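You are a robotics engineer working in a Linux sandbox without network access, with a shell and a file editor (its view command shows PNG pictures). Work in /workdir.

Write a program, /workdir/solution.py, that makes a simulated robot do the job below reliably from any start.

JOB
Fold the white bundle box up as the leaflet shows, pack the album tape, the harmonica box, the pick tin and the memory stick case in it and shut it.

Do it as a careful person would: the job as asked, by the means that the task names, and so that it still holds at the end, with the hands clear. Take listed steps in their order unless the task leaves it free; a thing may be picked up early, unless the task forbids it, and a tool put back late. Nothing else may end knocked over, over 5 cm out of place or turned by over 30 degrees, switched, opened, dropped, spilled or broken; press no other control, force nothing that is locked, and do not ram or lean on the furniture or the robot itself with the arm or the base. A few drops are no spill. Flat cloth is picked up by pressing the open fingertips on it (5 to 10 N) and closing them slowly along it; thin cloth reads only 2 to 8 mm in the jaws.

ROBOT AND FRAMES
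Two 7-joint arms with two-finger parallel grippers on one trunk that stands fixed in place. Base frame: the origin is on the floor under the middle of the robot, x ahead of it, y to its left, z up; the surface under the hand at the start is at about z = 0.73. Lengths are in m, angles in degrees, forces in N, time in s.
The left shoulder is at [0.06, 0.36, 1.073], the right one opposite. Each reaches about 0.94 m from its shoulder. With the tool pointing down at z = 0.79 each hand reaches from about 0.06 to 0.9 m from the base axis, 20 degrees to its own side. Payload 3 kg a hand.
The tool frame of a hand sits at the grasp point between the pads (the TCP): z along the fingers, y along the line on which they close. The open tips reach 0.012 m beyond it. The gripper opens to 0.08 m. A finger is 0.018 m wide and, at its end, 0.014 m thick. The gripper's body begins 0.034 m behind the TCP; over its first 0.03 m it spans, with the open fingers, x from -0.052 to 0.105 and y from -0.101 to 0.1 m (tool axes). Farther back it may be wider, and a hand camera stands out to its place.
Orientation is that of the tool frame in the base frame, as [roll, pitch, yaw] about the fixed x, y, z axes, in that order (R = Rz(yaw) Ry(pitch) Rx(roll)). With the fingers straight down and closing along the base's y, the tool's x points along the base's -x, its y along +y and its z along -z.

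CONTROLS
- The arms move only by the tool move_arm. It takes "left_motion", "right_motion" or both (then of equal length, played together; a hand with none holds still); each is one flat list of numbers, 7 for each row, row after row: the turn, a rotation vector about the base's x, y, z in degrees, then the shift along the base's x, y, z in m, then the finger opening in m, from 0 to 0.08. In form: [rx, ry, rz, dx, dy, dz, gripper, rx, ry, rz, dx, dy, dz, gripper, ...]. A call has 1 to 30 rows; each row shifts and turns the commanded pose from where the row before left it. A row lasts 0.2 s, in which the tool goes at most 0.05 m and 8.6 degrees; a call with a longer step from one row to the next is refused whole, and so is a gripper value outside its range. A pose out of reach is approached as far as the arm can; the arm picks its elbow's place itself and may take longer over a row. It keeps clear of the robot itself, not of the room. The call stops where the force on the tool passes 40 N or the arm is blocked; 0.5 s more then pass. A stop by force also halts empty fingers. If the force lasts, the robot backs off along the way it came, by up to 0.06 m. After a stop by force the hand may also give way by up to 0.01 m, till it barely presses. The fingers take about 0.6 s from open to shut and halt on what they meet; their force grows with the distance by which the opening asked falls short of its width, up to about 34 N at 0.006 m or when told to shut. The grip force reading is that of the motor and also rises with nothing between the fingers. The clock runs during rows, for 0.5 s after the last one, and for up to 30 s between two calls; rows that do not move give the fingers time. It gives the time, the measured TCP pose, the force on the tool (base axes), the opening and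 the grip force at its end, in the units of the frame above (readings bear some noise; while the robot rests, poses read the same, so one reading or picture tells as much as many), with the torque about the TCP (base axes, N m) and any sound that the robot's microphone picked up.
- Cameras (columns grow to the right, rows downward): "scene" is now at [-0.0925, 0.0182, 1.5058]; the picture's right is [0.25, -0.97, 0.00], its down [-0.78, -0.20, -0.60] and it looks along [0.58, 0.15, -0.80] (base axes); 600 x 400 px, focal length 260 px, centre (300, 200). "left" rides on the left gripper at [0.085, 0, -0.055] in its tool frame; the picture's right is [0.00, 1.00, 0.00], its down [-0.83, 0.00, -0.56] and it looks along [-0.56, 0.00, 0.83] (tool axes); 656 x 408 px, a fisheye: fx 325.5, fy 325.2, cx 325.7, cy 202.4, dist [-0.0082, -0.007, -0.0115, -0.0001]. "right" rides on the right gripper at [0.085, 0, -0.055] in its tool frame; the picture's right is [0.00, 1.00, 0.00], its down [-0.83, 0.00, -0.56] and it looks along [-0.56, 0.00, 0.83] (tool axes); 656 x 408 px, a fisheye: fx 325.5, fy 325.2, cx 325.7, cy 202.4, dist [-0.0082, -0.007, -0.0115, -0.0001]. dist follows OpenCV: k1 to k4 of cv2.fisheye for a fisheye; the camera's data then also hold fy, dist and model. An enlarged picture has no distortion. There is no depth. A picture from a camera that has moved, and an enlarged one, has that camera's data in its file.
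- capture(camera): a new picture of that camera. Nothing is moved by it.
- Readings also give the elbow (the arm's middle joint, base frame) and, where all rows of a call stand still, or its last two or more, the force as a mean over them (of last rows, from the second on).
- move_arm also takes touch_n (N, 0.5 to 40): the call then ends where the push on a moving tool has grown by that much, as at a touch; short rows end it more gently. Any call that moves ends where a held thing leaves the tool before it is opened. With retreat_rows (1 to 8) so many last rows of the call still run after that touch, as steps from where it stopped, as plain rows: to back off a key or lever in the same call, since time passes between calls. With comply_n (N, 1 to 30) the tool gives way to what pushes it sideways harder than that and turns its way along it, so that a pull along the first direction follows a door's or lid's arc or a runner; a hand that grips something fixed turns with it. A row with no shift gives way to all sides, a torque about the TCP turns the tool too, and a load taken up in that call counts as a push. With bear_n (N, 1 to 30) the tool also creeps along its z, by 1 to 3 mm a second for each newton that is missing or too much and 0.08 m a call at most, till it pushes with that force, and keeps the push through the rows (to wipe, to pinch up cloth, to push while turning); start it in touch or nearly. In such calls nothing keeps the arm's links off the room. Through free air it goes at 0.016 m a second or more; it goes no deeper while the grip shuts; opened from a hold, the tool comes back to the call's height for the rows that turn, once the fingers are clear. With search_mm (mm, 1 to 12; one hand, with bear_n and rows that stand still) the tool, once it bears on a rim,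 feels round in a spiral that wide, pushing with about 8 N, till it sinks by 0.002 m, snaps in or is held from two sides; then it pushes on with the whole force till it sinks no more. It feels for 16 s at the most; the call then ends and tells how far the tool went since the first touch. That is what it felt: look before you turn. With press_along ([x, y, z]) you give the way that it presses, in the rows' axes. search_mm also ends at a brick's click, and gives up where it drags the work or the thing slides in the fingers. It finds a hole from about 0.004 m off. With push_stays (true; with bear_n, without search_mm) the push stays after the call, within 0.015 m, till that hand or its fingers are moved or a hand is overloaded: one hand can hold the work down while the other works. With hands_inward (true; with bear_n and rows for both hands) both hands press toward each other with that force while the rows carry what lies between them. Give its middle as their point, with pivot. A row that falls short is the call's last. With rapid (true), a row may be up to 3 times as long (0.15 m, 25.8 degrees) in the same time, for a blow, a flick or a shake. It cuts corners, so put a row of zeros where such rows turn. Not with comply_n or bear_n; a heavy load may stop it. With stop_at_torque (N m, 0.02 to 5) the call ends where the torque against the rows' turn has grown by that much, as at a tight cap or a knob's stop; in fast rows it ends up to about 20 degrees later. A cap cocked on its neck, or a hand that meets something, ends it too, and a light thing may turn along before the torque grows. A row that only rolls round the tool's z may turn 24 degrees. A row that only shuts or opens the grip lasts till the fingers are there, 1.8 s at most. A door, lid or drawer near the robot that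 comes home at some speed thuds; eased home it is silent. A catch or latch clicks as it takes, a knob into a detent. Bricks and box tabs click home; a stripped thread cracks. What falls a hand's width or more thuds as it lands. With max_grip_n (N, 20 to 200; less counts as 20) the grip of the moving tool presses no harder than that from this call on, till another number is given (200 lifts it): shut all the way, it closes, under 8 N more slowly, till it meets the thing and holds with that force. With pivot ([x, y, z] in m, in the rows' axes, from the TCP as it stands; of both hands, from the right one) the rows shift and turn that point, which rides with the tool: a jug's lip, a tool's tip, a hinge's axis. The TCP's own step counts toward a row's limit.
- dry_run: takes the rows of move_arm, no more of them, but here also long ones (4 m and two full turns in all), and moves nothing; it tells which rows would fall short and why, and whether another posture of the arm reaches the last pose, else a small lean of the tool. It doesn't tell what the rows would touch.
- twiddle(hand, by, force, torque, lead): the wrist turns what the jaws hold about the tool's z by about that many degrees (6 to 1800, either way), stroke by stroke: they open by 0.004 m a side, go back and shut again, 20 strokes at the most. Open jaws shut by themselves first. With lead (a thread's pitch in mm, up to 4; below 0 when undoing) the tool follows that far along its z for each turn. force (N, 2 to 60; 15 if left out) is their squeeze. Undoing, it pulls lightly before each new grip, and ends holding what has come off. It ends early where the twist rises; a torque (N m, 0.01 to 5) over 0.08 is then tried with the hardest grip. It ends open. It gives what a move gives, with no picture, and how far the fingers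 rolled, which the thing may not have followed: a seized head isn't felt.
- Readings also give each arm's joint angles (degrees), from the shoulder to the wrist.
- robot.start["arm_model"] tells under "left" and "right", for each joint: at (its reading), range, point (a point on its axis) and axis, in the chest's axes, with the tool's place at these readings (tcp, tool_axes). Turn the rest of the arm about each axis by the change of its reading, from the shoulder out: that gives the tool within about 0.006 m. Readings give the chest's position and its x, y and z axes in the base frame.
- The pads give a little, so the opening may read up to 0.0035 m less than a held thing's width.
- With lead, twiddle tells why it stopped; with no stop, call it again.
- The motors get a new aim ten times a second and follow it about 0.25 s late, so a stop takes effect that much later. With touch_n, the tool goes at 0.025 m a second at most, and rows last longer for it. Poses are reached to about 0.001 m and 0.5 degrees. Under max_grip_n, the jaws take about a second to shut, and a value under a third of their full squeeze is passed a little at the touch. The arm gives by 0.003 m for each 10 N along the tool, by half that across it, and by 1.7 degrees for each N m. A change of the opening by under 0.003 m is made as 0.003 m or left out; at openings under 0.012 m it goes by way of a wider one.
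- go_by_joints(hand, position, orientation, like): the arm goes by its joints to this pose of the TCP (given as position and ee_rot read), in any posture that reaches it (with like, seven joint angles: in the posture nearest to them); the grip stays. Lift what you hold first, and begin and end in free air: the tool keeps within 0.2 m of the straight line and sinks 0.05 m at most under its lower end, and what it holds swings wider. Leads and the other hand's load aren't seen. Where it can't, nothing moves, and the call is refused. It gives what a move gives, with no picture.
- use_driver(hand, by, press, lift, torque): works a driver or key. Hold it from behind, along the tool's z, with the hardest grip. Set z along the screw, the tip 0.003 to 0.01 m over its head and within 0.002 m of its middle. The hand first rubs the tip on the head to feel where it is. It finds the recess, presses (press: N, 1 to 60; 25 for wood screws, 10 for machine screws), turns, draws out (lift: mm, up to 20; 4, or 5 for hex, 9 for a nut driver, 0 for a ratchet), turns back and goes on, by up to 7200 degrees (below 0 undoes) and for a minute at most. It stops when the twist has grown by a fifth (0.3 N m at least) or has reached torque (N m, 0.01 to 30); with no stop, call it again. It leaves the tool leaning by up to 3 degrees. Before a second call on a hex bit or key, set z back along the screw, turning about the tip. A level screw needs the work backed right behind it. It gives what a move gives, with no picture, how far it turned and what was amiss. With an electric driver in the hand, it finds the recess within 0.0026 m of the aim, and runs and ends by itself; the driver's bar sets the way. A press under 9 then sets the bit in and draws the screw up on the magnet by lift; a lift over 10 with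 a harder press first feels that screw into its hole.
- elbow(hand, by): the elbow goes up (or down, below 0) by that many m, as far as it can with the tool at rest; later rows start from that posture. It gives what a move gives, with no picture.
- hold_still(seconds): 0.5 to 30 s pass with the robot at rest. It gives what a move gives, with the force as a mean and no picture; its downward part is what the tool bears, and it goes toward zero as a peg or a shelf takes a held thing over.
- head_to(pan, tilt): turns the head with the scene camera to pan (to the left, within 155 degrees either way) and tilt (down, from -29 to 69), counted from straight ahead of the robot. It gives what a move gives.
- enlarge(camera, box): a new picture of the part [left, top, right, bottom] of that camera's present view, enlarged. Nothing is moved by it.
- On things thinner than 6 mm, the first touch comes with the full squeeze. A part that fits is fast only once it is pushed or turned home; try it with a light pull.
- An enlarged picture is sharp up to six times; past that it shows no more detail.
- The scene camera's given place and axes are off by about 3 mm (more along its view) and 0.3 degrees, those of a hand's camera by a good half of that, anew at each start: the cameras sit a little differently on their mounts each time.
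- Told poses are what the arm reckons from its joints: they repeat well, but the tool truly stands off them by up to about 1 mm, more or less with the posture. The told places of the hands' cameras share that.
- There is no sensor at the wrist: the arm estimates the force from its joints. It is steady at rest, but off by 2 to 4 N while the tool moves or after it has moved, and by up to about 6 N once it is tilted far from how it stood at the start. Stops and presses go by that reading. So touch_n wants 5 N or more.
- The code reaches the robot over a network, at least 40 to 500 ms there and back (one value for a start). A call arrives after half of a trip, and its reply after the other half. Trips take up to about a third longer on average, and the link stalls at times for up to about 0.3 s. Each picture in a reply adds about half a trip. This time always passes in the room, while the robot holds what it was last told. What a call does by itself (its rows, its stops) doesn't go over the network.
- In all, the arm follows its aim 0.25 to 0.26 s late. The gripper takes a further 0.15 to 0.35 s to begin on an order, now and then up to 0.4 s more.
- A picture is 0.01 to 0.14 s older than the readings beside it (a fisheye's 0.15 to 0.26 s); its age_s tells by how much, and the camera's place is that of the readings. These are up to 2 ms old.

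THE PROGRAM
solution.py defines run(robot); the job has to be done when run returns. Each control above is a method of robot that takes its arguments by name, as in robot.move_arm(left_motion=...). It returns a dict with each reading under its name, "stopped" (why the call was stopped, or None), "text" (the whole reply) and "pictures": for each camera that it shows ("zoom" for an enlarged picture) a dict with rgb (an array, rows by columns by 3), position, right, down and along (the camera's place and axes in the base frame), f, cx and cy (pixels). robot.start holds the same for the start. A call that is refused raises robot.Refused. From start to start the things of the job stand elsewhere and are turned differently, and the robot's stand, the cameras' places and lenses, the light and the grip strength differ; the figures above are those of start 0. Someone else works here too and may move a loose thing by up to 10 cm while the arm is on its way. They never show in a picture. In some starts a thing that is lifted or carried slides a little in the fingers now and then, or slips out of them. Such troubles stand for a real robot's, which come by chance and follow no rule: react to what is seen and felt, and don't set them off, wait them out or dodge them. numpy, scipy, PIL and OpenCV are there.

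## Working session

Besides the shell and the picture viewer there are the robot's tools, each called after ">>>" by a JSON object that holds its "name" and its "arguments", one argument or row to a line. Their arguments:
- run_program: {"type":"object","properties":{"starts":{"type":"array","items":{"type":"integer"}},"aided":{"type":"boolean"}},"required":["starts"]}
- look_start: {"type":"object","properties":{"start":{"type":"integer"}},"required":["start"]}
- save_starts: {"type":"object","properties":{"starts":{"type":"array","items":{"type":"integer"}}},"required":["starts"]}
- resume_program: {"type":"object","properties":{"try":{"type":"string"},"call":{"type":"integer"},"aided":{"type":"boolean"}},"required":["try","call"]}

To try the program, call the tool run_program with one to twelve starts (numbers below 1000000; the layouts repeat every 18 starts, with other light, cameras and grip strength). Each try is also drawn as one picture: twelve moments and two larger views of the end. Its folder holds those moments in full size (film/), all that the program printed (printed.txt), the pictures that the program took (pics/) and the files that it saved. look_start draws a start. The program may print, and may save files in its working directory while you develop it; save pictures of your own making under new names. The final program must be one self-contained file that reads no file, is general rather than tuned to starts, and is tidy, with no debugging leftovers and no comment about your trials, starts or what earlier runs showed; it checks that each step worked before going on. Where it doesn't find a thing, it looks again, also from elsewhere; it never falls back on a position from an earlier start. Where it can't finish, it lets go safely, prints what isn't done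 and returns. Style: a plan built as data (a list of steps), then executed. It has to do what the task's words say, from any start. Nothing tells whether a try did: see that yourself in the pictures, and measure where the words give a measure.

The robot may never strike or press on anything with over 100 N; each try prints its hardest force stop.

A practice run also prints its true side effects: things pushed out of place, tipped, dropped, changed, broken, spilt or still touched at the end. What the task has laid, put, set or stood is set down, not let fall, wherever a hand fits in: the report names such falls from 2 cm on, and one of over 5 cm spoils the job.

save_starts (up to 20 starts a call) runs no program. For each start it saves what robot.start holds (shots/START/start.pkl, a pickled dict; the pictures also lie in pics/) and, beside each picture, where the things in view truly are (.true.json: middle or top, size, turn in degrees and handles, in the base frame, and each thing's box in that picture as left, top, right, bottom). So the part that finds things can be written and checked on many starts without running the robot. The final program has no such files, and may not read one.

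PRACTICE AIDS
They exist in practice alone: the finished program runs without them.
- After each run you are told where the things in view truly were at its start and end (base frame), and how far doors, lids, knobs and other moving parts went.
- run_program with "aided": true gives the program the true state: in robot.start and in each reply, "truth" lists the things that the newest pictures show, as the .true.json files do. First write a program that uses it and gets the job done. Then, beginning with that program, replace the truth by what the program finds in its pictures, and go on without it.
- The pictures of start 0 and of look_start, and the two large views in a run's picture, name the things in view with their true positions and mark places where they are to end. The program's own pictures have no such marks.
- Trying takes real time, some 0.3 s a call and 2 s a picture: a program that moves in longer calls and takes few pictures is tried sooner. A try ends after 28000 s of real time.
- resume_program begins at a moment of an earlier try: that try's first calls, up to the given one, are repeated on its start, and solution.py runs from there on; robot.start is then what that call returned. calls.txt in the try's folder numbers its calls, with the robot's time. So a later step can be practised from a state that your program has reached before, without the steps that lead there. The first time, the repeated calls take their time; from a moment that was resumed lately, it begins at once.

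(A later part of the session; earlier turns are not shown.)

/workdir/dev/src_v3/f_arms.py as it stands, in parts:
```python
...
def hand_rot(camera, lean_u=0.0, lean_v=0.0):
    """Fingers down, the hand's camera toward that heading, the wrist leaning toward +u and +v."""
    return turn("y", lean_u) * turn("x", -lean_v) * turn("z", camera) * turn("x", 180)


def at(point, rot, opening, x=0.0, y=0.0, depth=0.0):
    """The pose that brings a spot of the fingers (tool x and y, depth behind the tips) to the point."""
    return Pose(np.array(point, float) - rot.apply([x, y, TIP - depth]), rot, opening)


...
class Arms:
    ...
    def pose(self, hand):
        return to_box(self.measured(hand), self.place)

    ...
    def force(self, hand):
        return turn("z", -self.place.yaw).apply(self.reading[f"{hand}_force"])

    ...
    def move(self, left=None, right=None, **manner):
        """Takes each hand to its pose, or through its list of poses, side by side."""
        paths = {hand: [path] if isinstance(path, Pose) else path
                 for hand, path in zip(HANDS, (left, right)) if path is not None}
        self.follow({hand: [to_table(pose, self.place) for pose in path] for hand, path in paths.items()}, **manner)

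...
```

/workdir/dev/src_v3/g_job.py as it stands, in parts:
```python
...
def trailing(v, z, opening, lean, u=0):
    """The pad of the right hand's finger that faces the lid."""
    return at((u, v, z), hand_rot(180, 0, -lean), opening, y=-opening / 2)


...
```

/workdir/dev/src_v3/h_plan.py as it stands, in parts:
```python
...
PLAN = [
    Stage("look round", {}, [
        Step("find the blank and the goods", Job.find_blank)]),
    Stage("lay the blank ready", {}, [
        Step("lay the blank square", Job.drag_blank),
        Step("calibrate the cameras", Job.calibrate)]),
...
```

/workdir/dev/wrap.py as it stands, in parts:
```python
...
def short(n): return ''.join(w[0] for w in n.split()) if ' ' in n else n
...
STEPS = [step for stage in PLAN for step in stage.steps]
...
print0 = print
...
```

View /tmp/a.png

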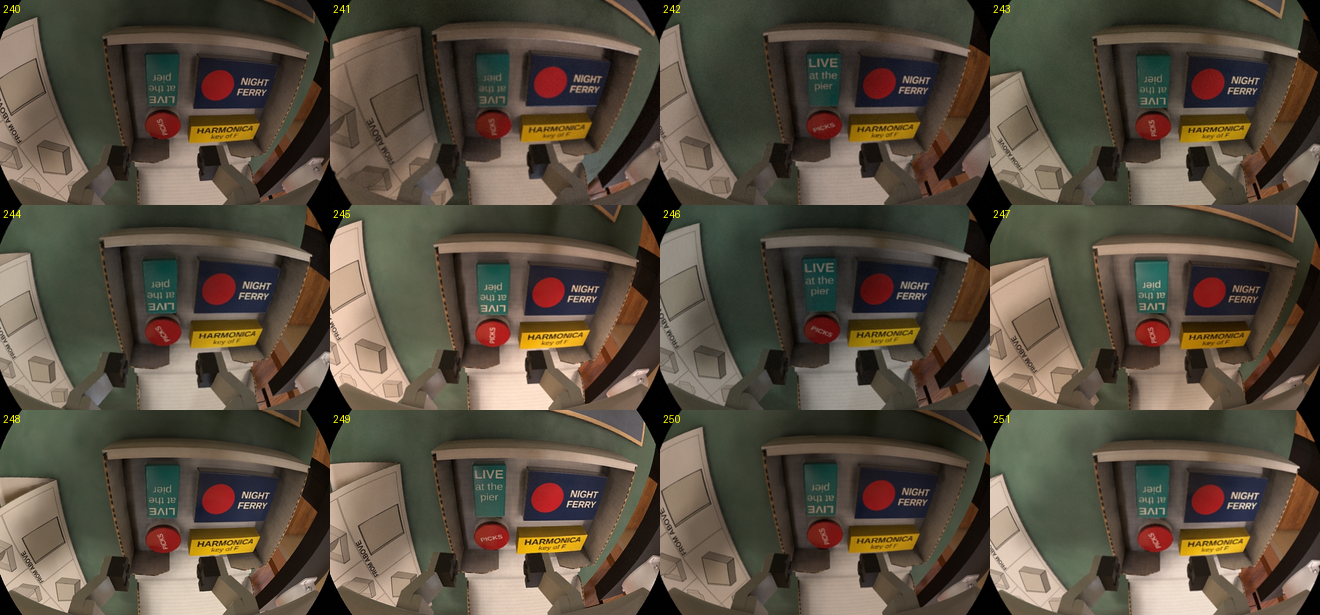

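View /tmp/b.png

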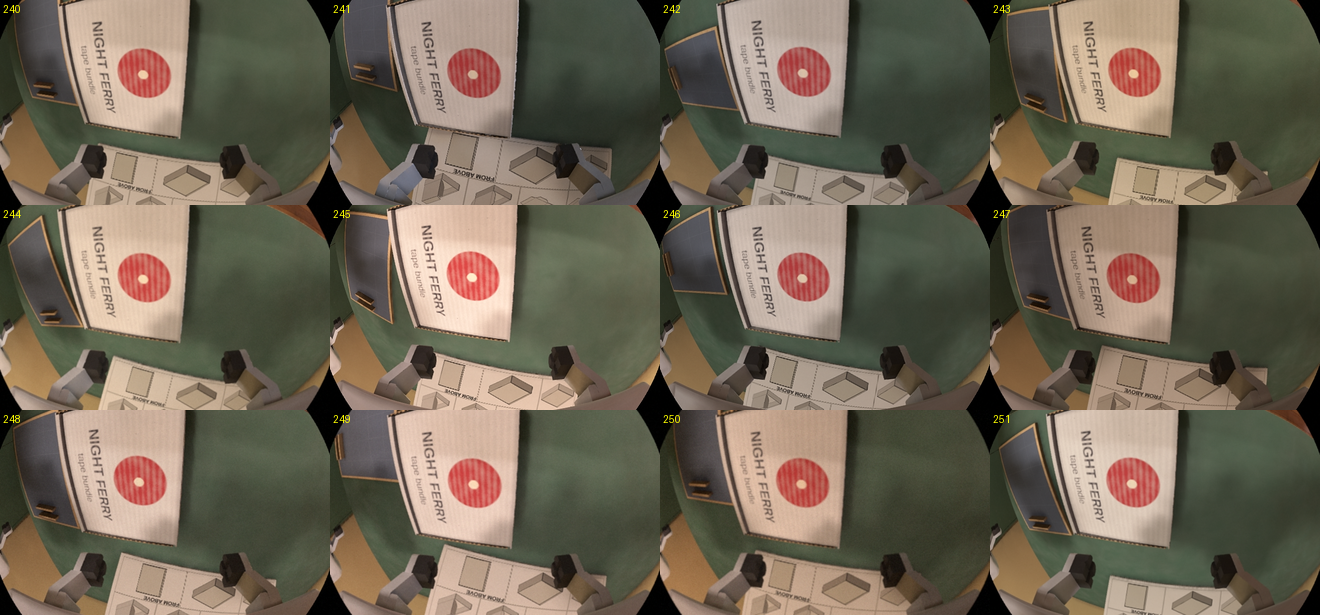

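```bash
cd /workdir; for s in 244 246 247; do echo == $s; cat runs/134_start$s/printed.txt; grep -n -i -E "stop|left the|thud|heard" runs/134_start$s/calls.txt | cut -c1-220 | head -20; done; head -5 runs/134_start244/calls.txt | cut -c1-300
```

```text
== 244
pack the memory stick case: stopped in row 7 (right hand): the held thing left the tool; the commanded pose is now the measured one
The box is folded, packed and shut.
== 246
pack the pick tin: stopped in row 10 (right hand): the force on the tool changed by as much as was asked; the commanded pose now lies on the row's line, as far along as the tool got
The box is folded, packed and shut.
== 247
pack the memory stick case: stopped in row 8 (right hand): the held thing left the tool; the commanded pose is now the measured one
The box is folded, packed and shut.
1 0.4 s capture
2 0.7 s capture
3 1.0 s capture
4 8.1 s move_arm
5 8.6 s capture
```

```bash
cd /workdir; for s in 244 247 246; do echo == $s; sed -n '255,345p' runs/134_start$s/calls.txt | awk '{printf "%s:%s:%s ", $1,$2,substr($4,1,4)}'; echo; ls runs/134_start$s/pics | grep png | awk -F_ '$1>250' | tr '\n' ' '; echo; done; cat dev/pics.py
```

```text
== 244
255:476.0:move 256:476.4:capt 257:481.5:move 258:483.4:move 259:484.9:move 260:488.2:move 261:488.7:capt 262:489.0:capt 263:490.4:capt 264:491.6:move 265:495.3:move 266:497.0:move 267:498.9:move 268:500.2:move 269:501.7:move 270:505.0:move 271:507.0:move 272:508.5:move 273:509.8:move 274:510.3:capt 275:516.0:move 276:516.4:capt 277:518.5:move 278:519.0:capt 279:522.4:move 280:524.6:move 281:526.1:move 282:529.4:move 283:529.9:capt 284:530.2:capt 285:530.6:capt 286:531.8:move 287:535.4:move 288:537.1:move 289:539.4:move 290:539.8:capt 291:542.8:move 292:543.3:capt 293:544.7:move 294:545.2:capt 295:548.1:move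 296:550.2:move 297:551.6:move 298:554.7:move 299:555.2:capt 300:555.5:capt 301:556.7:move 302:560.1:move 303:561.6:move 304:563.9:move 305:564.4:capt 306:567.5:move 307:567.9:capt 308:569.6:move 309:570.1:capt 310:573.2:move 311:575.2:move 312:576.7:move 313:578.7:move 314:581.4:move 315:583.4:go_b 316:584.8:move 317:587.0:go_b 318:588.3:move 319:588.8:capt 320:589.1:capt 321:589.4:capt 322:591.8:move 323:592.2:capt 324:594.2:move 325:594.6:capt 326:597.8:move 327:600.0:move 328:601.5:move 329:604.0:move 330:604.5:capt 331:604.8:capt 332:605.2:capt 333:606.4:move 334:609.9:move 335:611.4:move 336:613.6:move 337:614.1:capt 338:616.2:move 339:616.8:capt 340:617.0:capt 341:617.3:capt 342:619.2:move 343:621.5:move 344:622.7:move 345:627.6:move 
254_scene.png 255_left.png 256_right.png 258_scene.png 259_left.png 260_right.png 266_scene.png 267_left.png 268_right.png 277_left.png 278_scene.png 282_scene.png 283_left.png 284_right.png 287_right.png 289_right.png 294_left.png 295_scene.png 296_right.png 307_right.png 310_right.png 312_right.png 317_left.png 318_scene.png 319_right.png 324_right.png 326_right.png 328_right.png 333_left.png 334_scene.png 339_right.png 341_right.png 343_right.png 354_scene.png 355_left.png 356_right.png 358_right.png 360_right.png 365_left.png 366_scene.png 367_right.png 372_right.png 374_scene.png 375_left.png 376_right.png 386_right.png 387_scene.png 395_scene.png 396_left.png 397_right.png 
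== 247
255:481.9:move 256:482.4:capt 257:482.7:capt 258:483.0:capt 259:486.7:move 260:489.8:move 261:490.3:capt 262:494.8:move 263:495.3:capt 264:500.8:move 265:501.2:capt 266:507.4:move 267:507.9:capt 268:512.9:move 269:515.0:move 270:516.5:move 271:519.7:move 272:520.2:capt 273:520.5:capt 274:521.1:capt 275:522.3:move 276:526.0:move 277:528.0:move 278:530.0:move 279:531.2:move 280:532.7:move 281:536.0:move 282:538.1:move 283:539.6:move 284:540.9:move 285:541.4:capt 286:547.1:move 287:547.6:capt 288:549.7:move 289:550.2:capt 290:553.6:move 291:555.5:move 292:557.0:move 293:560.0:move 294:560.5:capt 295:560.8:capt 296:561.3:capt 297:562.5:move 298:566.0:move 299:567.7:move 300:570.0:move 301:570.5:capt 302:573.6:move 303:574.1:capt 304:575.5:move 305:576.0:capt 306:578.7:move 307:581.0:move 308:582.7:move 309:585.4:move 310:585.9:capt 311:586.2:capt 312:587.4:move 313:590.9:move 314:592.6:move 315:594.9:move 316:595.4:capt 317:598.5:move 318:599.0:capt 319:600.7:move 320:601.2:capt 321:604.4:move 322:606.6:move 323:608.2:move 324:610.3:move 325:613.0:move 326:615.0:go_b 327:616.3:move 328:621.7:go_b 329:623.1:move 330:623.6:capt 331:623.9:capt 332:624.2:capt 333:626.5:move 334:627.0:capt 335:629.1:move 336:629.6:capt 337:632.8:move 338:635.1:move 339:636.6:move 340:639.0:move 341:639.5:capt 342:639.8:capt 343:640.3:capt 344:641.5:move 345:645.0:move 
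251_scene.png 252_left.png 253_right.png 262_scene.png 263_left.png 264_right.png 266_scene.png 267_left.png 268_right.png 274_scene.png 275_left.png 276_right.png 285_left.png 286_scene.png 290_scene.png 291_left.png 292_right.png 295_right.png 297_right.png 299_right.png 301_right.png 307_left.png 308_scene.png 309_right.png 320_right.png 322_right.png 325_right.png 330_left.png 331_scene.png 332_right.png 337_right.png 339_right.png 341_right.png 346_left.png 347_scene.png 352_right.png 354_right.png 356_right.png 367_scene.png 368_left.png 369_right.png 371_right.png 373_right.png 378_left.png 379_scene.png 380_right.png 385_right.png 387_scene.png 388_left.png 389_right.png 399_right.png 400_scene.png 408_scene.png 409_left.png 410_right.png 
== 246
255:498.1:move 256:502.0:move 257:502.6:capt 258:503.0:capt 259:503.4:capt 260:506.6:move 261:509.8:move 262:510.4:capt 263:514.1:move 264:514.6:capt 265:519.1:move 266:519.7:capt 267:525.5:move 268:526.1:capt 269:531.4:move 270:533.3:move 271:534.9:move 272:538.9:move 273:539.5:capt 274:539.9:capt 275:540.5:capt 276:542.0:move 277:545.8:move 278:547.5:move 279:549.5:move 280:550.6:move 281:552.2:move 282:555.6:move 283:557.8:move 284:559.5:move 285:560.8:move 286:561.4:capt 287:566.3:move 288:566.9:capt 289:569.1:move 290:569.7:capt 291:573.2:move 292:575.3:move 293:576.9:move 294:580.5:move 295:581.0:capt 296:581.5:capt 297:582.1:capt 298:583.4:move 299:586.9:move 300:588.5:move 301:590.9:move 302:591.4:capt 303:594.5:move 304:595.1:capt 305:596.7:move 306:597.3:capt 307:598.9:move 308:599.5:capt 309:602.5:move 310:605.9:move 311:608.1:go_b 312:609.4:move 313:611.1:go_b 314:612.5:move 315:613.1:capt 316:613.5:capt 317:613.9:capt 318:617.2:move 319:617.8:capt 320:619.3:move 321:619.9:capt 322:622.9:move 323:624.9:move 324:626.4:move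 325:630.0:move 326:630.6:capt 327:631.0:capt 328:632.5:move 329:636.0:move 330:637.6:move 331:640.0:move 332:640.5:capt 333:643.3:move 334:643.9:capt 335:645.8:move 336:646.4:capt 337:649.7:move 338:652.0:move 339:653.6:move 340:656.6:move 341:657.2:capt 342:657.6:capt 343:658.2:capt 344:659.7:move 345:663.3:move 
255_scene.png 256_left.png 257_right.png 266_scene.png 267_left.png 268_right.png 270_scene.png 271_left.png 272_right.png 278_scene.png 279_left.png 280_right.png 289_left.png 290_scene.png 294_scene.png 295_left.png 296_right.png 299_right.png 301_right.png 303_right.png 305_right.png 311_left.png 312_scene.png 313_right.png 324_right.png 326_right.png 329_right.png 334_left.png 335_scene.png 336_right.png 341_right.png 343_right.png 345_right.png 347_right.png 355_scene.png 356_left.png 357_right.png 359_right.png 361_right.png 366_left.png 367_scene.png 372_right.png 374_right.png 376_right.png 381_left.png 382_scene.png 383_right.png 388_right.png 390_scene.png 391_left.png 392_right.png 402_right.png 403_scene.png 411_scene.png 412_left.png 413_right.png 
# pics.py cols scale RUN_START:call[,call..] ...   (pictures by call number)
import sys,re,glob
from PIL import Image,ImageDraw
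def files(run):
    r,s=run.split('_'); d=f'/workdir/runs/{r}_start{s}'
    caps=[int(l.split()[0].rstrip(':.')) for l in open(d+'/calls.txt') if re.match(r'\s*\d+',l) and re.search(r'capture|enlarge',l)]
    fs=[f for f in sorted(glob.glob(d+'/pics/*.png'),key=lambda f:int(f.split('/')[-1].split('_')[0])) if '/000_' not in f]
    return dict(zip(caps[::-1],fs[::-1]))
if __name__=='__main__':
    cols,sc=int(sys.argv[1]),float(sys.argv[2]); ims=[]
    for a in sys.argv[3:]:
        run,cs=a.split(':'); F=files(run)
        for c in cs.split(','):
            im=Image.open(F[int(c)]).convert('RGB').resize((int(640*sc),int(400*sc)),Image.LANCZOS); ImageDraw.Draw(im).text((3,3),f'{run}:{c}',fill=(255,255,0)); ims.append(im)
    w,h=ims[0].size; W=Image.new('RGB',(w*cols,h*-(-len(ims)//cols)))
    for i,im in enumerate(ims): W.paste(im,(i%cols*w,i//cols*h))
    W.save('/tmp/a.png')
```

```bash
cd /workdir; python3 dev/pics.py 4 0.52 134_244:309,323,325,337 134_247:320,334,336,340 134_246:304,308,319,321
```

```text
Traceback (most recent call last):
  File "/workdir/dev/pics.py", line 14, in <module>
    im=Image.open(F[int(c)]).convert('RGB').resize((int(640*sc),int(400*sc)),Image.LANCZOS); ImageDraw.Draw(im).text((3,3),f'{run}:{c}',fill=(255,255,0)); ims.append(im)
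                  ~^^^^^^^^
KeyError: 340
```

View /tmp/a.png

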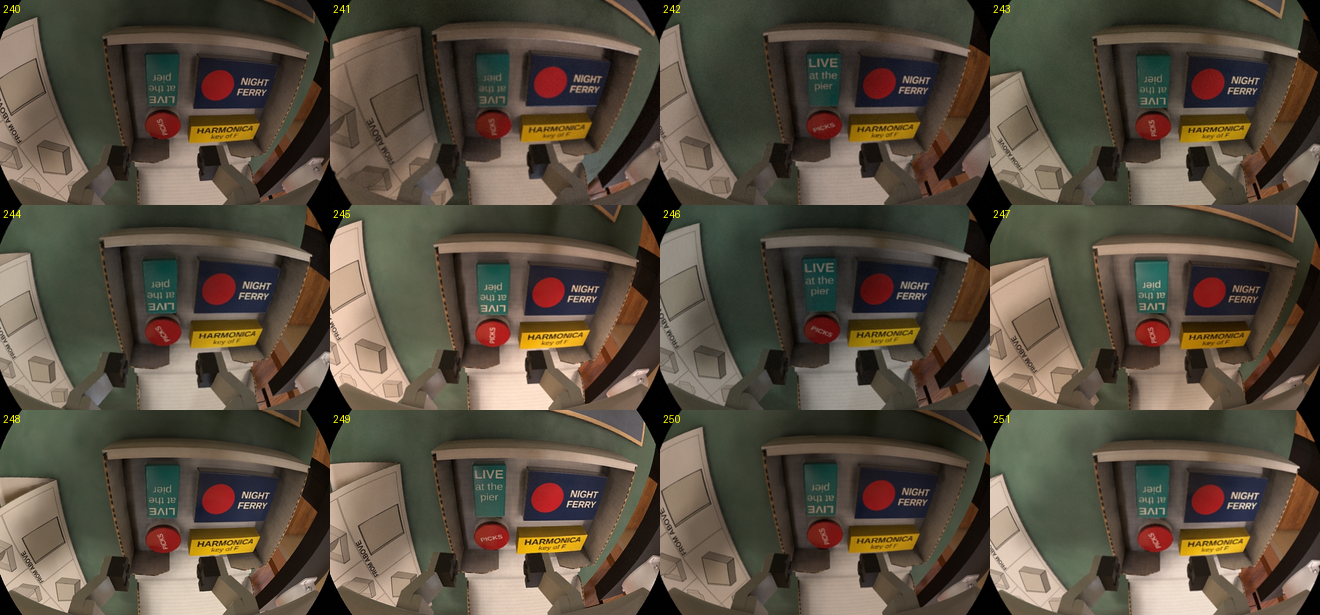

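```bash
cd /workdir; python3 dev/pics.py 4 0.52 134_244:309,323,325,337 134_247:320,334,336,343 134_246:304,308,319,321
```

```text
(no output)
```

View /tmp/a.png

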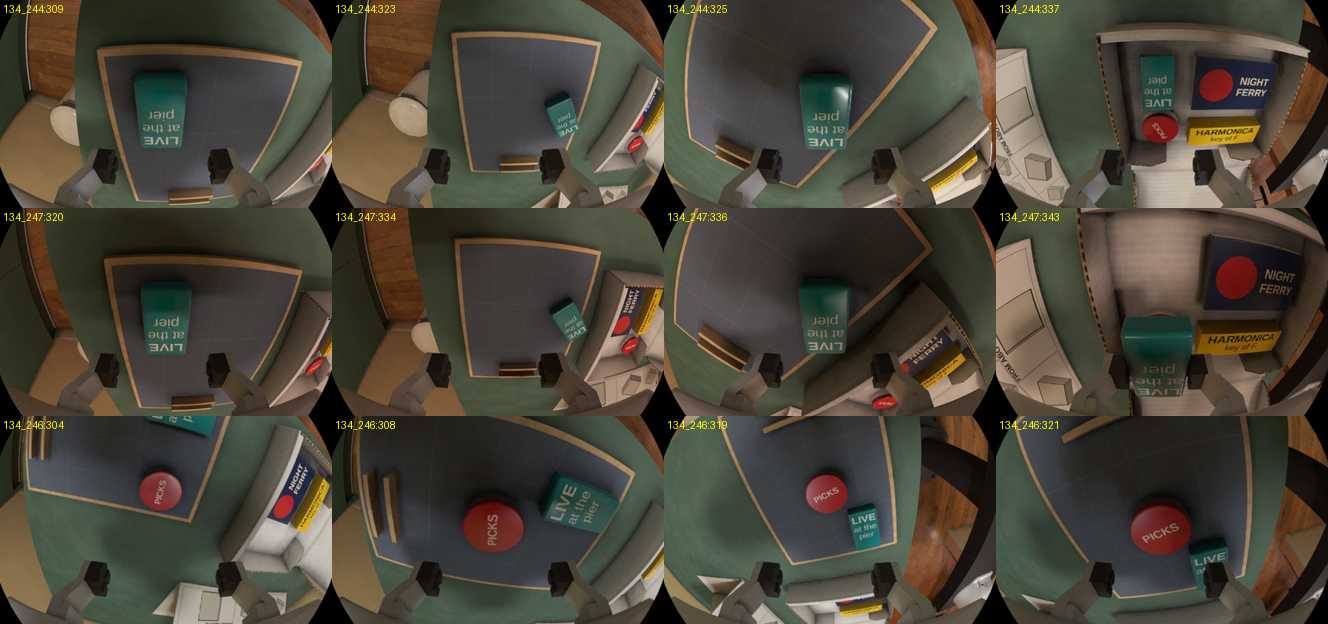

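```bash
cd /workdir/dev; cat build.py; grep -n "STEP 17" -A32 ../runs/126_start223/log.txt | cut -c1-260
```

```text
#!/usr/bin/env python3
# build.py final | build.py [last] | build.py RUN_START first [last] [extra.py]
import sys,glob,pickle,base64
src=''.join(open(f).read() for f in sorted(glob.glob('/workdir/dev/src/*.py'))); a=sys.argv[1:]
extra=''.join(open(x).read() for x in a if x.endswith('.py')); a=[x for x in a if not x.endswith('.py')]
if a!=['final']:
    res,first,last=None,0,99
    if a and '_' in a[0]:
        r,s=a[0].split('_'); d=f'/workdir/runs/{r}_start{s}'; first=int(a[1]); last=int(a[2]) if len(a)>2 else 99
        c,st=pickle.load(open(d+'/dev.pkl','rb'))['states'][first]; res=(c,base64.b64encode(st).decode()); print('try',d.split('/')[-1],'call',c)
    elif a: last=int(a[0])
    src+=open('/workdir/dev/wrap.py').read()+f'\nRESUME={res!r}\nFIRST,LAST={first},{last}\n'+extra
compile(src,'solution.py','exec'); open('/workdir/solution.py','w').write(src)
```

```bash
cd /workdir/dev; cat wrap.py; grep -n -i "lock" ../runs/126_start223/log.txt | head; ls ../runs | tail -60 | tr '\n' ' '
```

```text
# ======== development wrapper
import pickle, base64, traceback, io
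np.set_printoptions(precision=1, suppress=True, linewidth=220)
TRUE = {'left side':'near side','right side':'far side','left front ear':'near front ear','right front ear':'far front ear','left back ear':'near back ear','right back ear':'far back ear','front wall':'front','wall top':'top','inner wall':'inner','back wall':'back','lid':'lid','left lid wing':'near wing','right lid wing':'far wing','lid flap':'flap'}
def short(n): return ''.join(w[0] for w in n.split()) if ' ' in n else n
LOGF = io.StringIO()
def log(*a): LOGF.write(' '.join(map(str, a)) + '\n')
class Spy:
    def __init__(s, robot, calls):
        s.robot, s.start, s.Refused, s.calls, s.T, s.fresh, s.t = robot, robot.start, robot.Refused, calls, {}, set(), robot.start.get('t', 0); s.joints = []; s.job = None; s.note(robot.start)
    def note(s, r):
        for t in r.get('truth') or []:
            n = t['name'].replace('white bundle box ', ''); n = TRUE.get(n, n)
            if n in s.T and 'centre' in t and 'now' not in t and np.hypot(*np.subtract(t['centre'], s.T[n]['centre'])[:2]) > .012: log('   MOVED', s.calls, n, 1000 * np.subtract(t['centre'], s.T[n]['centre']), t['yaw'] - s.T[n]['yaw'])
            s.T[n] = t; s.fresh.add(n)
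        s.t = r.get('t', s.t)
    def __getattr__(s, name):
        def call(**k):
            try: r = getattr(s.robot, name)(**k)
            except s.Refused as e: log('   REFUSED', name, e); raise
            s.calls += 1; s.note(r)
            if 'left_position' in r and name not in ('capture', 'enlarge'):
                s.joints.append((s.calls, {x: r[x] for x in r if x.startswith(('left_', 'right_'))}))
                if s.job:
                    a = s.job.arms; old = a.reading; a.reading = r
                    extra = ' | '.join(l[:260] for l in r['text'].split('\n') if not l.startswith(('t:', 'left_', 'right_', 'chest', 'head pan', 'left joints allow', 'right joints allow', 'stops so far')))
                    log(f'   {s.calls} {name[:4]} t{s.t}', *[f'{h[0]} p{a.pose(h).point} f{a.force(h)} g{a.pose(h).opening:.1f}/{r[h+"_finger_force"]:.0f}' for h in HANDS], extra); a.reading = old
            return r
        return call
LOOKS = []
def compare(job, tag, names=()):
    spy = job.robot; b = spy.T.get('white bundle box'); out = ''
    if b:
        e = turn('z', -job.box['yaw']).apply([job.box['x'] - 1000 * b['centre'][0], job.box['y'] - 1000 * b['centre'][1], 0])
        out = f"err {e[0]:.1f} {e[1]:.1f} yaw {job.box['yaw']:.1f}/{b['yaw']:.0f}" + (f" tilt{b['tilt']}" if b['tilt'] else '') + ('' if 'white bundle box' in spy.fresh else '?')
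    for n in TRUE.values():
        t = spy.T[n]['now'] if n in spy.T and n in spy.fresh else None
        if n in names: out += f" {short(n)}={job.box.get(n, 0):.0f}~{names[n]:.0f}/{'?' if t is None else round(t)}"
        elif t is not None and abs(t - job.box.get(n, 0)) > 4: out += f" ({short(n)} {job.box.get(n, 0):.0f}/{t:.0f})"
    log('  ', tag, spy.calls, out); return out
look0 = Job.look
def look(job, cameras, creases=(), *a, **k):
    spy = job.robot; spy.fresh = set(); guess = {**job.box, **job.arms.place._asdict(), **dict(creases)}; c0 = spy.calls
    t0 = time.process_time()
    try: fit = look0(job, cameras, creases, *a, **k); doubt = fit.doubt
    finally: LOOKS.append(dict(step=job.stepno, calls=(c0 + 1, spy.calls), cameras=list(cameras), creases=list(dict(creases)), guess=guess, state=dict(job.box), truth={n: spy.T[n] for n in spy.T}, fresh=set(spy.fresh)))
    job.lastlook = compare(job, f'LOOK n{fit.agreeing}-{fit.conflicting} d{max(doubt["x"], doubt["y"]):.1f} {time.process_time() - t0:.0f}s', {n: doubt[n] for n in dict(creases)})
    if any(n in spy.fresh and abs(spy.T[n]['now'] - job.box[n]) > 9 and n not in ('top', 'inner') for n in dict(creases)): job.lastlook += ' OFF'
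    if CHEAT and spy.T:
        b = spy.T['white bundle box']; st = dict(job.box); fixed = []
        if 'white bundle box' in spy.fresh and (np.hypot(st['x'] - 1000 * b['centre'][0], st['y'] - 1000 * b['centre'][1]) > 4 or abs(st['yaw'] - b['yaw']) > 1.5):
            st.update(x=1000 * b['centre'][0] + .7, y=1000 * b['centre'][1] - 1, yaw=b['yaw']); fixed.append('place')
        for n in TRUE.values():
            if n in spy.fresh and abs(spy.T[n]['now'] - st.get(n, 0)) > 5: st[n] = spy.T[n]['now']; fixed += [short(n)] * (n in dict(creases))
        job.adopt(st)
        if fixed: job.lastlook += ' FIXED ' + ','.join(fixed)
    return fit
CHEAT = False
FITS = []
fit_good0 = fit_good
def fit_good(picture, state, good, guess, span, others=(), faces=None, stay=0.):
    others = list(others); t0 = time.process_time(); sc, f = fit_good0(picture, state, good, guess, span, others, faces, stay); t = SPY.T.get(good.name); out = ''
    if t:
        yaw = t['yaw'] + 90 * (good is CASE); e = turn('z', -yaw).apply([f.x - 1000 * t['centre'][0], f.y - 1000 * t['centre'][1], f.floor + f.height / 2 - 1000 * t['centre'][2] + 730])
        out = f'err {e} yaw {0 if good is TIN else (f.yaw - yaw + 90) % 180 - 90:.0f} tilt {t["tilt"]}'
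    log(f'   FIT {SPY.calls} {good.name[:5]} {picture.camera} score {sc:.2f} w{f.width} fl{f.floor:.0f} jump {np.hypot(f.x - guess.x, f.y - guess.y):.0f} {out} {time.process_time() - t0:.1f}s')
    FITS.append(dict(call=SPY.calls, camera=picture.camera, data={k: v for k, v in picture.data.items() if k != 'rgb'}, white=picture.white, state=dict(state), good=good.name, guess=tuple(guess), span=span, others=[(g.name, tuple(x)) for g, x in others], faces=faces, stay=stay, truth=t))
    return sc, f
Job.look = look
near_end0 = near_end
def near_end(picture, state, good, middle, heading):
    r = near_end0(picture, state, good, middle, heading); t = SPY.T.get(good.name)
    if t: log(f'   HELD slid {r - good.length / 2:.0f} true', turn('z', -heading).apply(1000 * np.array(t['centre']) - (0, 0, 730) - middle), t['tilt'])
    return r
strayed0 = Arms.has_strayed
def has_strayed(arms, hand, aim):
    r = strayed0(arms, hand, aim); m = arms.measured(hand).point - aim.point; f = np.linalg.norm(arms.force(hand))
    if np.linalg.norm(m) > 3 + .7 * f: log('   STRAY', SPY.calls, hand, r, m, round(f))
    return r
Arms.has_strayed = has_strayed
STEPS = [step for stage in PLAN for step in stage.steps]
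class Stop(BaseException): pass
print0 = print
def print(*a): print0(' !', *a); log(' !!', *a)
take_step0, perform0, run0 = take_step, perform, run
STATES = {}
def snap(job, k):
    st = {n: v for n, v in job.__dict__.items() if n not in ('robot', 'arms')}; st['stations'] = {n: tuple(v) for n, v in job.stations.items()}; st['goods'] = {g.name: tuple(v) for g, v in job.goods.items()}; st['grip'] = None; st.pop('hemmed_in', 0); st.pop('corrections', 0)
    st['arms'] = dict(place=tuple(job.arms.place), **{n: {h: (p.point, p.rot.as_quat(), p.opening) for h, p in getattr(job.arms, n).items()} for n in ('told', 'aims')})
    STATES.setdefault(k, (SPY.calls, pickle.dumps(st)))
def take_step(job, step):
    global FIRST
    k = [s is step for s in STEPS].index(True)
    if k < FIRST: return
    FIRST = 0; snap(job, k)
    if k > LAST: raise Stop()
    job.stepno, job.lastlook = k, ''; log(f'== {k} {step.what} (call {SPY.calls})')
    try: take_step0(job, step)
    except Exception as e: log(" @", [f.name+":"+str(f.lineno) for f in traceback.extract_tb(e.__traceback__)][-6:-2], str(e)[:150]); print0(k, 'TROUBLE at call', SPY.calls); raise
    if 'FIXED' in job.lastlook or 'OFF' in job.lastlook and k < 35 or VERBOSE: print0(k, round(SPY.t), job.lastlook)
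def perform(job, stage):
    if [s is stage.steps[-1] for s in STEPS].index(True) < FIRST: return True
    return perform0(job, stage)
init0 = Job.__init__
def init(job, spy):
    init0(job, spy); spy.job = job
    if RESUME:
        st = pickle.loads(base64.b64decode(RESUME[1])); arms = st.pop('arms'); job.__dict__.update(st)
        job.arms.place = Place(*arms['place'])
        for k in ('told', 'aims'): setattr(job.arms, k, {h: Pose(p, Rotation.from_quat(q), g) for h, (p, q, g) in arms[k].items()})
    job.stations = {n: Place(*v) for n, v in job.stations.items()}; job.goods = {g: Found(*job.goods[g.name]) for g in GOODS if g.name in job.goods}
Job.__init__ = init
VERBOSE = False
def run(robot):
    global SPY
    SPY = spy = Spy(robot, RESUME[0] if RESUME else 0)
    try: run0(spy)
    except Stop: pass
    except Exception as e: print0('CRASH', repr(e)); log(traceback.format_exc())
    finally:
        if spy.T:
            spy.fresh = set()
            for c in CAMERAS: spy.capture(camera=c)
            print0('END', *[f'{short(n)}={spy.T[n]["now"]:.0f}' for n in TRUE.values() if n in spy.T])
        open('log.txt', 'w').write(LOGF.getvalue()); pickle.dump(dict(states=STATES, looks=LOOKS, joints=spy.joints, fits=FITS), open('dev.pkl', 'wb'))
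220:== 17 lock its tabs (call 228)
120_start112 120_start115 121_start110 121_start112 121_start114 121_start115 121_start116 121_start23 122_start112 123_start112 124_start112 124_start19 124_start22 124_start25 124_start4 125_start216 125_start217 125_start218 125_start219 125_start220 125_start221 125_start222 125_start223 125_start224 125_start225 125_start226 125_start227 126_start216 126_start223 126_start226 127_start223 128_start223 129_start223 130_start223 131_start223 132_start216 133_start228 133_start229 133_start230 133_start231 133_start232 133_start233 133_start234 133_start235 133_start236 133_start237 133_start238 133_start239 134_start240 134_start241 134_start242 134_start243 134_start244 134_start245 134_start246 134_start247 134_start248 134_start249 134_start250 134_start251 
```

```bash
cd /workdir/dev; for s in 223 226 216; do echo "#### $s"; awk '/^== 16/,/^== 18/' ../runs/126_start$s/log.txt | cut -c1-230; done
```

```text
#### 223
== 16 fold the front wall over (call 223)
   224 move t392.2 l p[-5.  82.3 16.1] f[-2.3  3.6 26.2] g30.4/0 r p[   0.6 -195.2   63. ] f[ 0.2 -1.4 -0.5] g0.0/29 
   225 move t395.6 l p[-4.9 82.2 16.1] f[-2.2  3.6 26.2] g30.4/0 r p[   0.6 -120.9   78.3] f[ 1.8 -5.9 -0.7] g19.8/0 
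   226 move t399.5 l p[-4.9 82.1 16.1] f[-2.7  4.4 25.8] g30.4/0 r p[  0.9 -74.3  61. ] f[ 0.6 -3.7  3.2] g41.4/0 
   227 move t404.1 l p[-4.4 81.8 16.7] f[ 0.2 -1.7  4.3] g30.4/0 r p[  0.3 -77.   21.8] f[-0.  -1.7 -0.9] g26.6/3 stopped in row 16 (right hand): the held thing left the tool; the commanded pose is now the measured one
   228 move t405.4 l p[-4.4 81.7 16.3] f[-4.6  4.6 25.8] g30.4/1 r p[  0.4 -76.5  23.7] f[-0.4 -2.1 -1. ] g27.0/3 
== 17 lock its tabs (call 228)
   229 move t406.9 l p[-4.1 82.1 16.2] f[-3.4  5.3 25.2] g30.4/1 r p[  1.3 -79.2  23.1] f[ -2.5 -13.3   0.8] g18.2/11 
   230 move t408.8 l p[-4.  82.6 16.3] f[-2.8  7.3 26. ] g30.4/1 r p[  1.2 -83.3  23.9] f[ 1.2 -4.8 -2.9] g9.9/19 
   231 move t410.4 l p[-4.2 80.6 16.3] f[-1.9  2.8 26.6] g30.4/0 r p[ -0.7 -85.5  23.1] f[-1.2  3.1 -6.4] g11.4/41 
   232 move t412.3 l p[-4.1 80.1 16.3] f[-1.3  1.4 26.4] g30.4/0 r p[ -0.2 -86.5  23.7] f[-1.7  3.1 -6.9] g14.4/41 
   233 move t415.0 l p[-3.9 80.1 16.3] f[-1.3  1.4 26.2] g30.4/0 r p[  0.  -86.1  24.2] f[-1.1 -4.  -4.1] g11.8/41 
   234 move t416.7 l p[-3.9 80.2 16.3] f[-0.6  1.4 26. ] g30.4/0 r p[  0.2 -85.7  23.9] f[-2.1 -5.8 -3.4] g9.9/39 
   235 move t418.2 l p[-3.8 80.3 16.3] f[-0.8  1.7 26.1] g30.4/1 r p[  0.4 -85.3  25.2] f[-1.9 -7.4 -1.2] g9.1/37 
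   236 move t420.2 l p[-3.8 80.3 16.3] f[-0.7  1.7 26.2] g30.4/0 r p[  0.4 -84.9  22.3] f[-1.1 -3.9  0.1] g11.4/1 
   237 move t422.8 l p[-3.8 80.3 16.3] f[ 0.4  2.4 25. ] g30.4/0 r p[  1.4 -83.8  20.3] f[ -7.5 -14.6  25.4] g12.9/7 heard: click, click
   238 move t425.7 l p[-3.8 80.5 16.3] f[-1.1  2.4 26.8] g30.4/1 r p[  1.3 -85.3  23. ] f[ 1.6 -8.  -1.6] g9.1/41 
   239 move t427.2 l p[-3.8 80.5 16.3] f[-0.8  2.  26.1] g30.4/0 r p[  0.4 -84.7  22. ] f[-0.6 -4.5 -0.1] g11.4/2 
   240 move t429.7 l p[-3.8 80.5 16.3] f[ 0.2  2.7 25.1] g30.4/0 r p[  0.8 -83.5  20.3] f[ -5.9 -15.9  23. ] g12.5/6 
   241 hold t434.4 l p[-3.7 80.6 16.3] f[ 0.2  2.9 25.1] g30.4/1 r p[  1.  -83.4  20.3] f[ -5.4 -15.4  22.8] g12.5/6 
   242 move t437.2 l p[-3.7 80.6 16.3] f[-0.6  1.9 25.9] g30.4/0 r p[  0.1 -83.3 101.4] f[-1.  -0.7 -1.7] g30.0/0 
   243 move t438.9 l p[ -0.7  81.8 136. ] f[-1.2 -0.3 -0.7] g30.4/0 r p[  0.4 -83.  101.3] f[ 0.6 -1.  -1.8] g30.0/0 
   244 move t441.9 l p[ 59.2 163.  163.6] f[-1.4 -0.9 -0.5] g30.4/0 r p[-105.9  -23.8  129.6] f[-1.  -0.7 -0.7] g30.0/0 
   LOOK n228-1 d0.3 0s 247 err -1.2 -1.1 yaw 0.6/1 front=89~1/90 (top 88/82) (inner 92/98)
== 18 bring the lid within reach (call 247)
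#### 226
== 16 fold the front wall over (call 138)
   139 move t277.0 l p[-2.2 80.4 16.3] f[-1.5  2.4 19.7] g30.1/0 r p[   1.7 -195.8   63.1] f[-2.7  1.4  2.9] g0.0/34 
   140 move t280.1 l p[-2.2 80.  16.3] f[-1.4  1.5 20.2] g30.1/0 r p[   2.1 -120.9   79. ] f[-0.7 -2.2  3.1] g19.6/0 
   141 move t284.2 l p[-2.2 80.  16.3] f[-1.1  1.9 19. ] g30.1/0 r p[  1.  -74.5  62.1] f[-1.5 -4.2  5.2] g42.3/0 
   142 move t288.7 l p[-2.6 80.5 16.6] f[-0.1 -1.6  2.1] g30.1/0 r p[  1.6 -74.9  27.1] f[-2.3  0.7  4.2] g27.0/4 stopped in row 16 (right hand): the held thing left the tool; the commanded pose is now the measured one
   143 move t290.2 l p[-2.2 80.3 16.3] f[-2.4  2.4 19. ] g30.1/0 r p[  1.8 -75.1  27.1] f[-2.   1.3  8.8] g27.0/4 
== 17 lock its tabs (call 143)
   144 move t291.9 l p[-2.1 80.5 16.3] f[-1.6  2.9 18.2] g30.1/0 r p[  2.3 -76.9  27.4] f[-5.7 -8.7 11.8] g21.6/24 
   145 move t293.9 l p[-2.1 81.1 16.4] f[-1.9  3.5 18.6] g30.1/0 r p[  2.6 -81.   27.9] f[-2.9 -5.5  6.5] g14.4/15 
   146 move t295.9 l p[-2.1 80.7 16.5] f[-0.   3.6 18.5] g30.1/0 r p[  2.2 -84.   28.1] f[1.8 2.7 4.6] g11.5/39 
   147 move t298.0 l p[-2.1 78.9 16.5] f[ 0.1 -0.  18.8] g30.1/1 r p[  1.2 -86.2  27.3] f[1.5 5.5 3.6] g14.2/44 
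   148 move t300.9 l p[-2.1 78.8 16.4] f[ 0.5 -0.1 18.4] g30.1/0 r p[  1.2 -86.   26.6] f[-3.2 -1.3  5.2] g11.9/41 heard: click, click
   149 move t303.2 l p[-2.1 78.9 16.4] f[ 0.7  0.1 18.3] g30.1/1 r p[  1.4 -85.2  25.9] f[-4.7 -5.9  5.4] g9.2/30 
   150 move t305.4 l p[-2.1 78.9 16.4] f[ 0.2  0.2 18.6] g30.1/0 r p[  0.9 -84.3  22.2] f[-0.9 -1.9  0.8] g11.5/2 
   151 move t308.1 l p[-2.1 79.  16.4] f[ 1.8  0.7 17.1] g30.1/0 r p[  1.6 -83.1  20.4] f[ -8.3 -10.8  23. ] g12.8/7 
   152 hold t313.0 l p[-2.1 79.2 16.4] f[ 1.7  1.1 17.3] g30.1/1 r p[  1.8 -82.9  20.4] f[ -7.6 -10.   22.7] g12.8/7 
   153 move t316.0 l p[-2.1 79.2 16.4] f[ 0.1  0.8 19.1] g30.1/0 r p[  0.7 -82.4 101.9] f[-1.4  0.8 -0.1] g30.2/0 
   154 move t318.0 l p[  0.1  81.8 135.1] f[ 1.6 -0.9  0.5] g30.1/0 r p[  0.9 -82.3 102. ] f[-2.3  0.6  0.1] g30.2/0 
   155 move t321.3 l p[ 60.9 161.5 163.6] f[-0.8 -3.3  0. ] g30.1/0 r p[-105.8  -25.   128.8] f[-1.1 -0.4  2.7] g30.2/0 
   LOOK n291-0 d0.3 1s 158 err -0.6 -0.2 yaw 1.0/1 front=91~1/90 (top 88/83) (inner 92/96)
== 18 bring the lid within reach (call 158)
#### 216
== 16 fold the front wall over (call 137)
   138 move t219.5 l p[-4.6 81.7 16.5] f[-1.2  3.5 16.9] g30.5/0 r p[   0.9 -196.8   63.2] f[-1.8 -1.1  0.7] g0.0/33 
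   139 move t222.2 l p[-4.6 81.6 16.5] f[-1.3  2.6 17.9] g30.5/0 r p[   1.7 -123.    79.1] f[-0.5 -2.8  2.7] g19.7/0 
   140 move t226.0 l p[-4.6 81.5 16.5] f[-1.   2.7 17.3] g30.5/0 r p[  1.8 -76.1  61.4] f[ 0.7 -2.4  4.9] g41.6/0 
   141 move t229.7 l p[-4.6 81.3 16.4] f[-1.  2. 17.] g30.5/0 r p[  1.2 -75.1  24.6] f[1.7 3.7 4.5] g27.8/5 
== 17 lock its tabs (call 141)
   142 move t231.1 l p[-4.5 81.5 16.4] f[-0.6  3.  16.5] g30.5/0 r p[  1.8 -76.9  25.2] f[-3.2 -7.8  8.4] g22.1/22 
   143 move t232.8 l p[-4.5 81.7 16.4] f[-1.   3.8 16.8] g30.5/0 r p[  2.  -81.4  25.6] f[-2.3 -5.9  6.2] g14.6/16 
   144 move t234.4 l p[-4.4 81.2 16.5] f[-1.5  1.7 17.1] g30.5/0 r p[  1.3 -84.5  25.7] f[1.3 5.5 3.3] g11.6/39 
   145 move t236.2 l p[-4.4 80.2 16.4] f[-1.8 -0.  17.3] g30.5/0 r p[  0.7 -85.9  24.9] f[1.4 6.5 2.2] g14.3/44 
   146 move t238.4 l p[-4.4 80.2 16.3] f[-1.5 -0.2 16.9] g30.5/0 r p[  0.6 -85.6  24.5] f[-2.5  2.6  1.8] g11.6/41 
   147 move t239.9 l p[-4.4 80.2 16.3] f[-1.  -0.4 16.7] g30.5/0 r p[  1.  -85.2  24.1] f[-4.9  0.9  2.7] g9.7/32 heard: click, click
   148 move t241.8 l p[-4.3 80.2 16.3] f[-0.7 -0.3 16.9] g30.5/0 r p[  1.4 -85.1  23.9] f[-4.8  0.9  2.5] g8.9/44 
   149 move t243.7 l p[-4.3 80.2 16.3] f[-1.1 -0.2 17. ] g30.5/0 r p[  1.4 -84.8  21.1] f[-0.8  0.9  0.7] g10.3/1 
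   150 move t246.0 l p[-4.3 80.2 16.3] f[ 0.   0.  15.7] g30.5/0 r p[  2.6 -83.6  19.9] f[-6.6 -5.4 24.1] g12.2/4 
   151 hold t250.6 l p[-4.2 80.3 16.3] f[ 0.1  0.2 15.9] g30.5/0 r p[  2.8 -83.5  19.9] f[-6.  -5.2 23.3] g12.2/4 
   152 move t253.1 l p[-4.2 80.3 16.3] f[-1.3  0.4 16.7] g30.5/0 r p[  1.5 -84.1 100.5] f[-1.3  0.3  0.4] g30.2/0 
   153 move t254.7 l p[ -1.   81.5 136.4] f[-2.6 -1.2 -0.7] g30.5/0 r p[  1.9 -83.9 100.4] f[-1.4 -0.4  0.9] g30.2/0 
   154 move t257.7 l p[ 60.4 161.3 164.4] f[ 0.2 -1.1  1.4] g30.5/0 r p[-104.1  -26.7  128.3] f[-1.5 -0.3  0.5] g30.2/0 
   LOOK n283-0 d0.3 1s 157 err 0.5 -0.2 yaw 2.7/3 front=91~1/89
== 18 bring the lid within reach (call 157)
```

```bash
cd /workdir/dev; cat > /tmp/x_seat.py <<'EOF'

def peek(job, tag):
    spy = job.robot; spy.fresh = set(); time.sleep(.3)
    for c in ('scene', 'left'): spy.capture(camera=c)
    a = job.arms
    print0(tag, *[f'{short(n)}={spy.T[n]["now"]:.1f}{"" if n in spy.fresh else "?"}' for n in ('front', 'top', 'inner', 'near front ear', 'far front ear', 'near side', 'far side') if n in spy.T], a.pose('right').point, a.force('right'), round(a.pose('right').opening, 1))
def lock_tabs(self):
    def squeeze(lean, by=10.0, z=12):
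        opening = arms.pose("right").opening
        arms.move(right=trailing(-88.5, z, opening, lean)._replace(opening=opening - by), step=2, spin=2.5, hold=2)
    arms = self.arms
    for lean in (-3, 5, 12, 20, 12, 5, 0) * 7:
        squeeze(lean)
        if lean == 0 and not arms.clicks:
            squeeze(0, -1.5, 10)
            squeeze(0, -1, -4 if arms.pose("right").opening < 13 else 8)
        if arms.clicks:
            break
    peek(self, 'click')
    for by, z in ((10, 12), (-1.5, 10), (-1, -3)):
        squeeze(0, by, z); peek(self, f'sq {by} {z}')
    mid = arms.pose('right').point[1]
    def press(v, z, lean=0, op=22):
        arms.move(right=at((0, v, z), hand_rot(180, 0, -lean), op), step=2, spin=2, hold=2); peek(self, f'press {v - mid:.0f} {z} {lean}')
    press(mid, 10); press(mid - 2, -3); press(mid - 2, -6); press(mid - 6, -6); press(mid + 3, -6); press(mid - 2, 10)
    press(mid - 2, 10, -5); press(mid - 2, -5, -5); press(mid - 2, 10, 5); press(mid - 2, -5, 5); press(mid - 2, 12, 0)
STEPS[17] = STEPS[17]._replace(action=lock_tabs); PLAN[3].steps[-1] = STEPS[17]
EOF
python3 build.py 126_223 17 17 /tmp/x_seat.py
```

```text
try 126_start223 call 228
```

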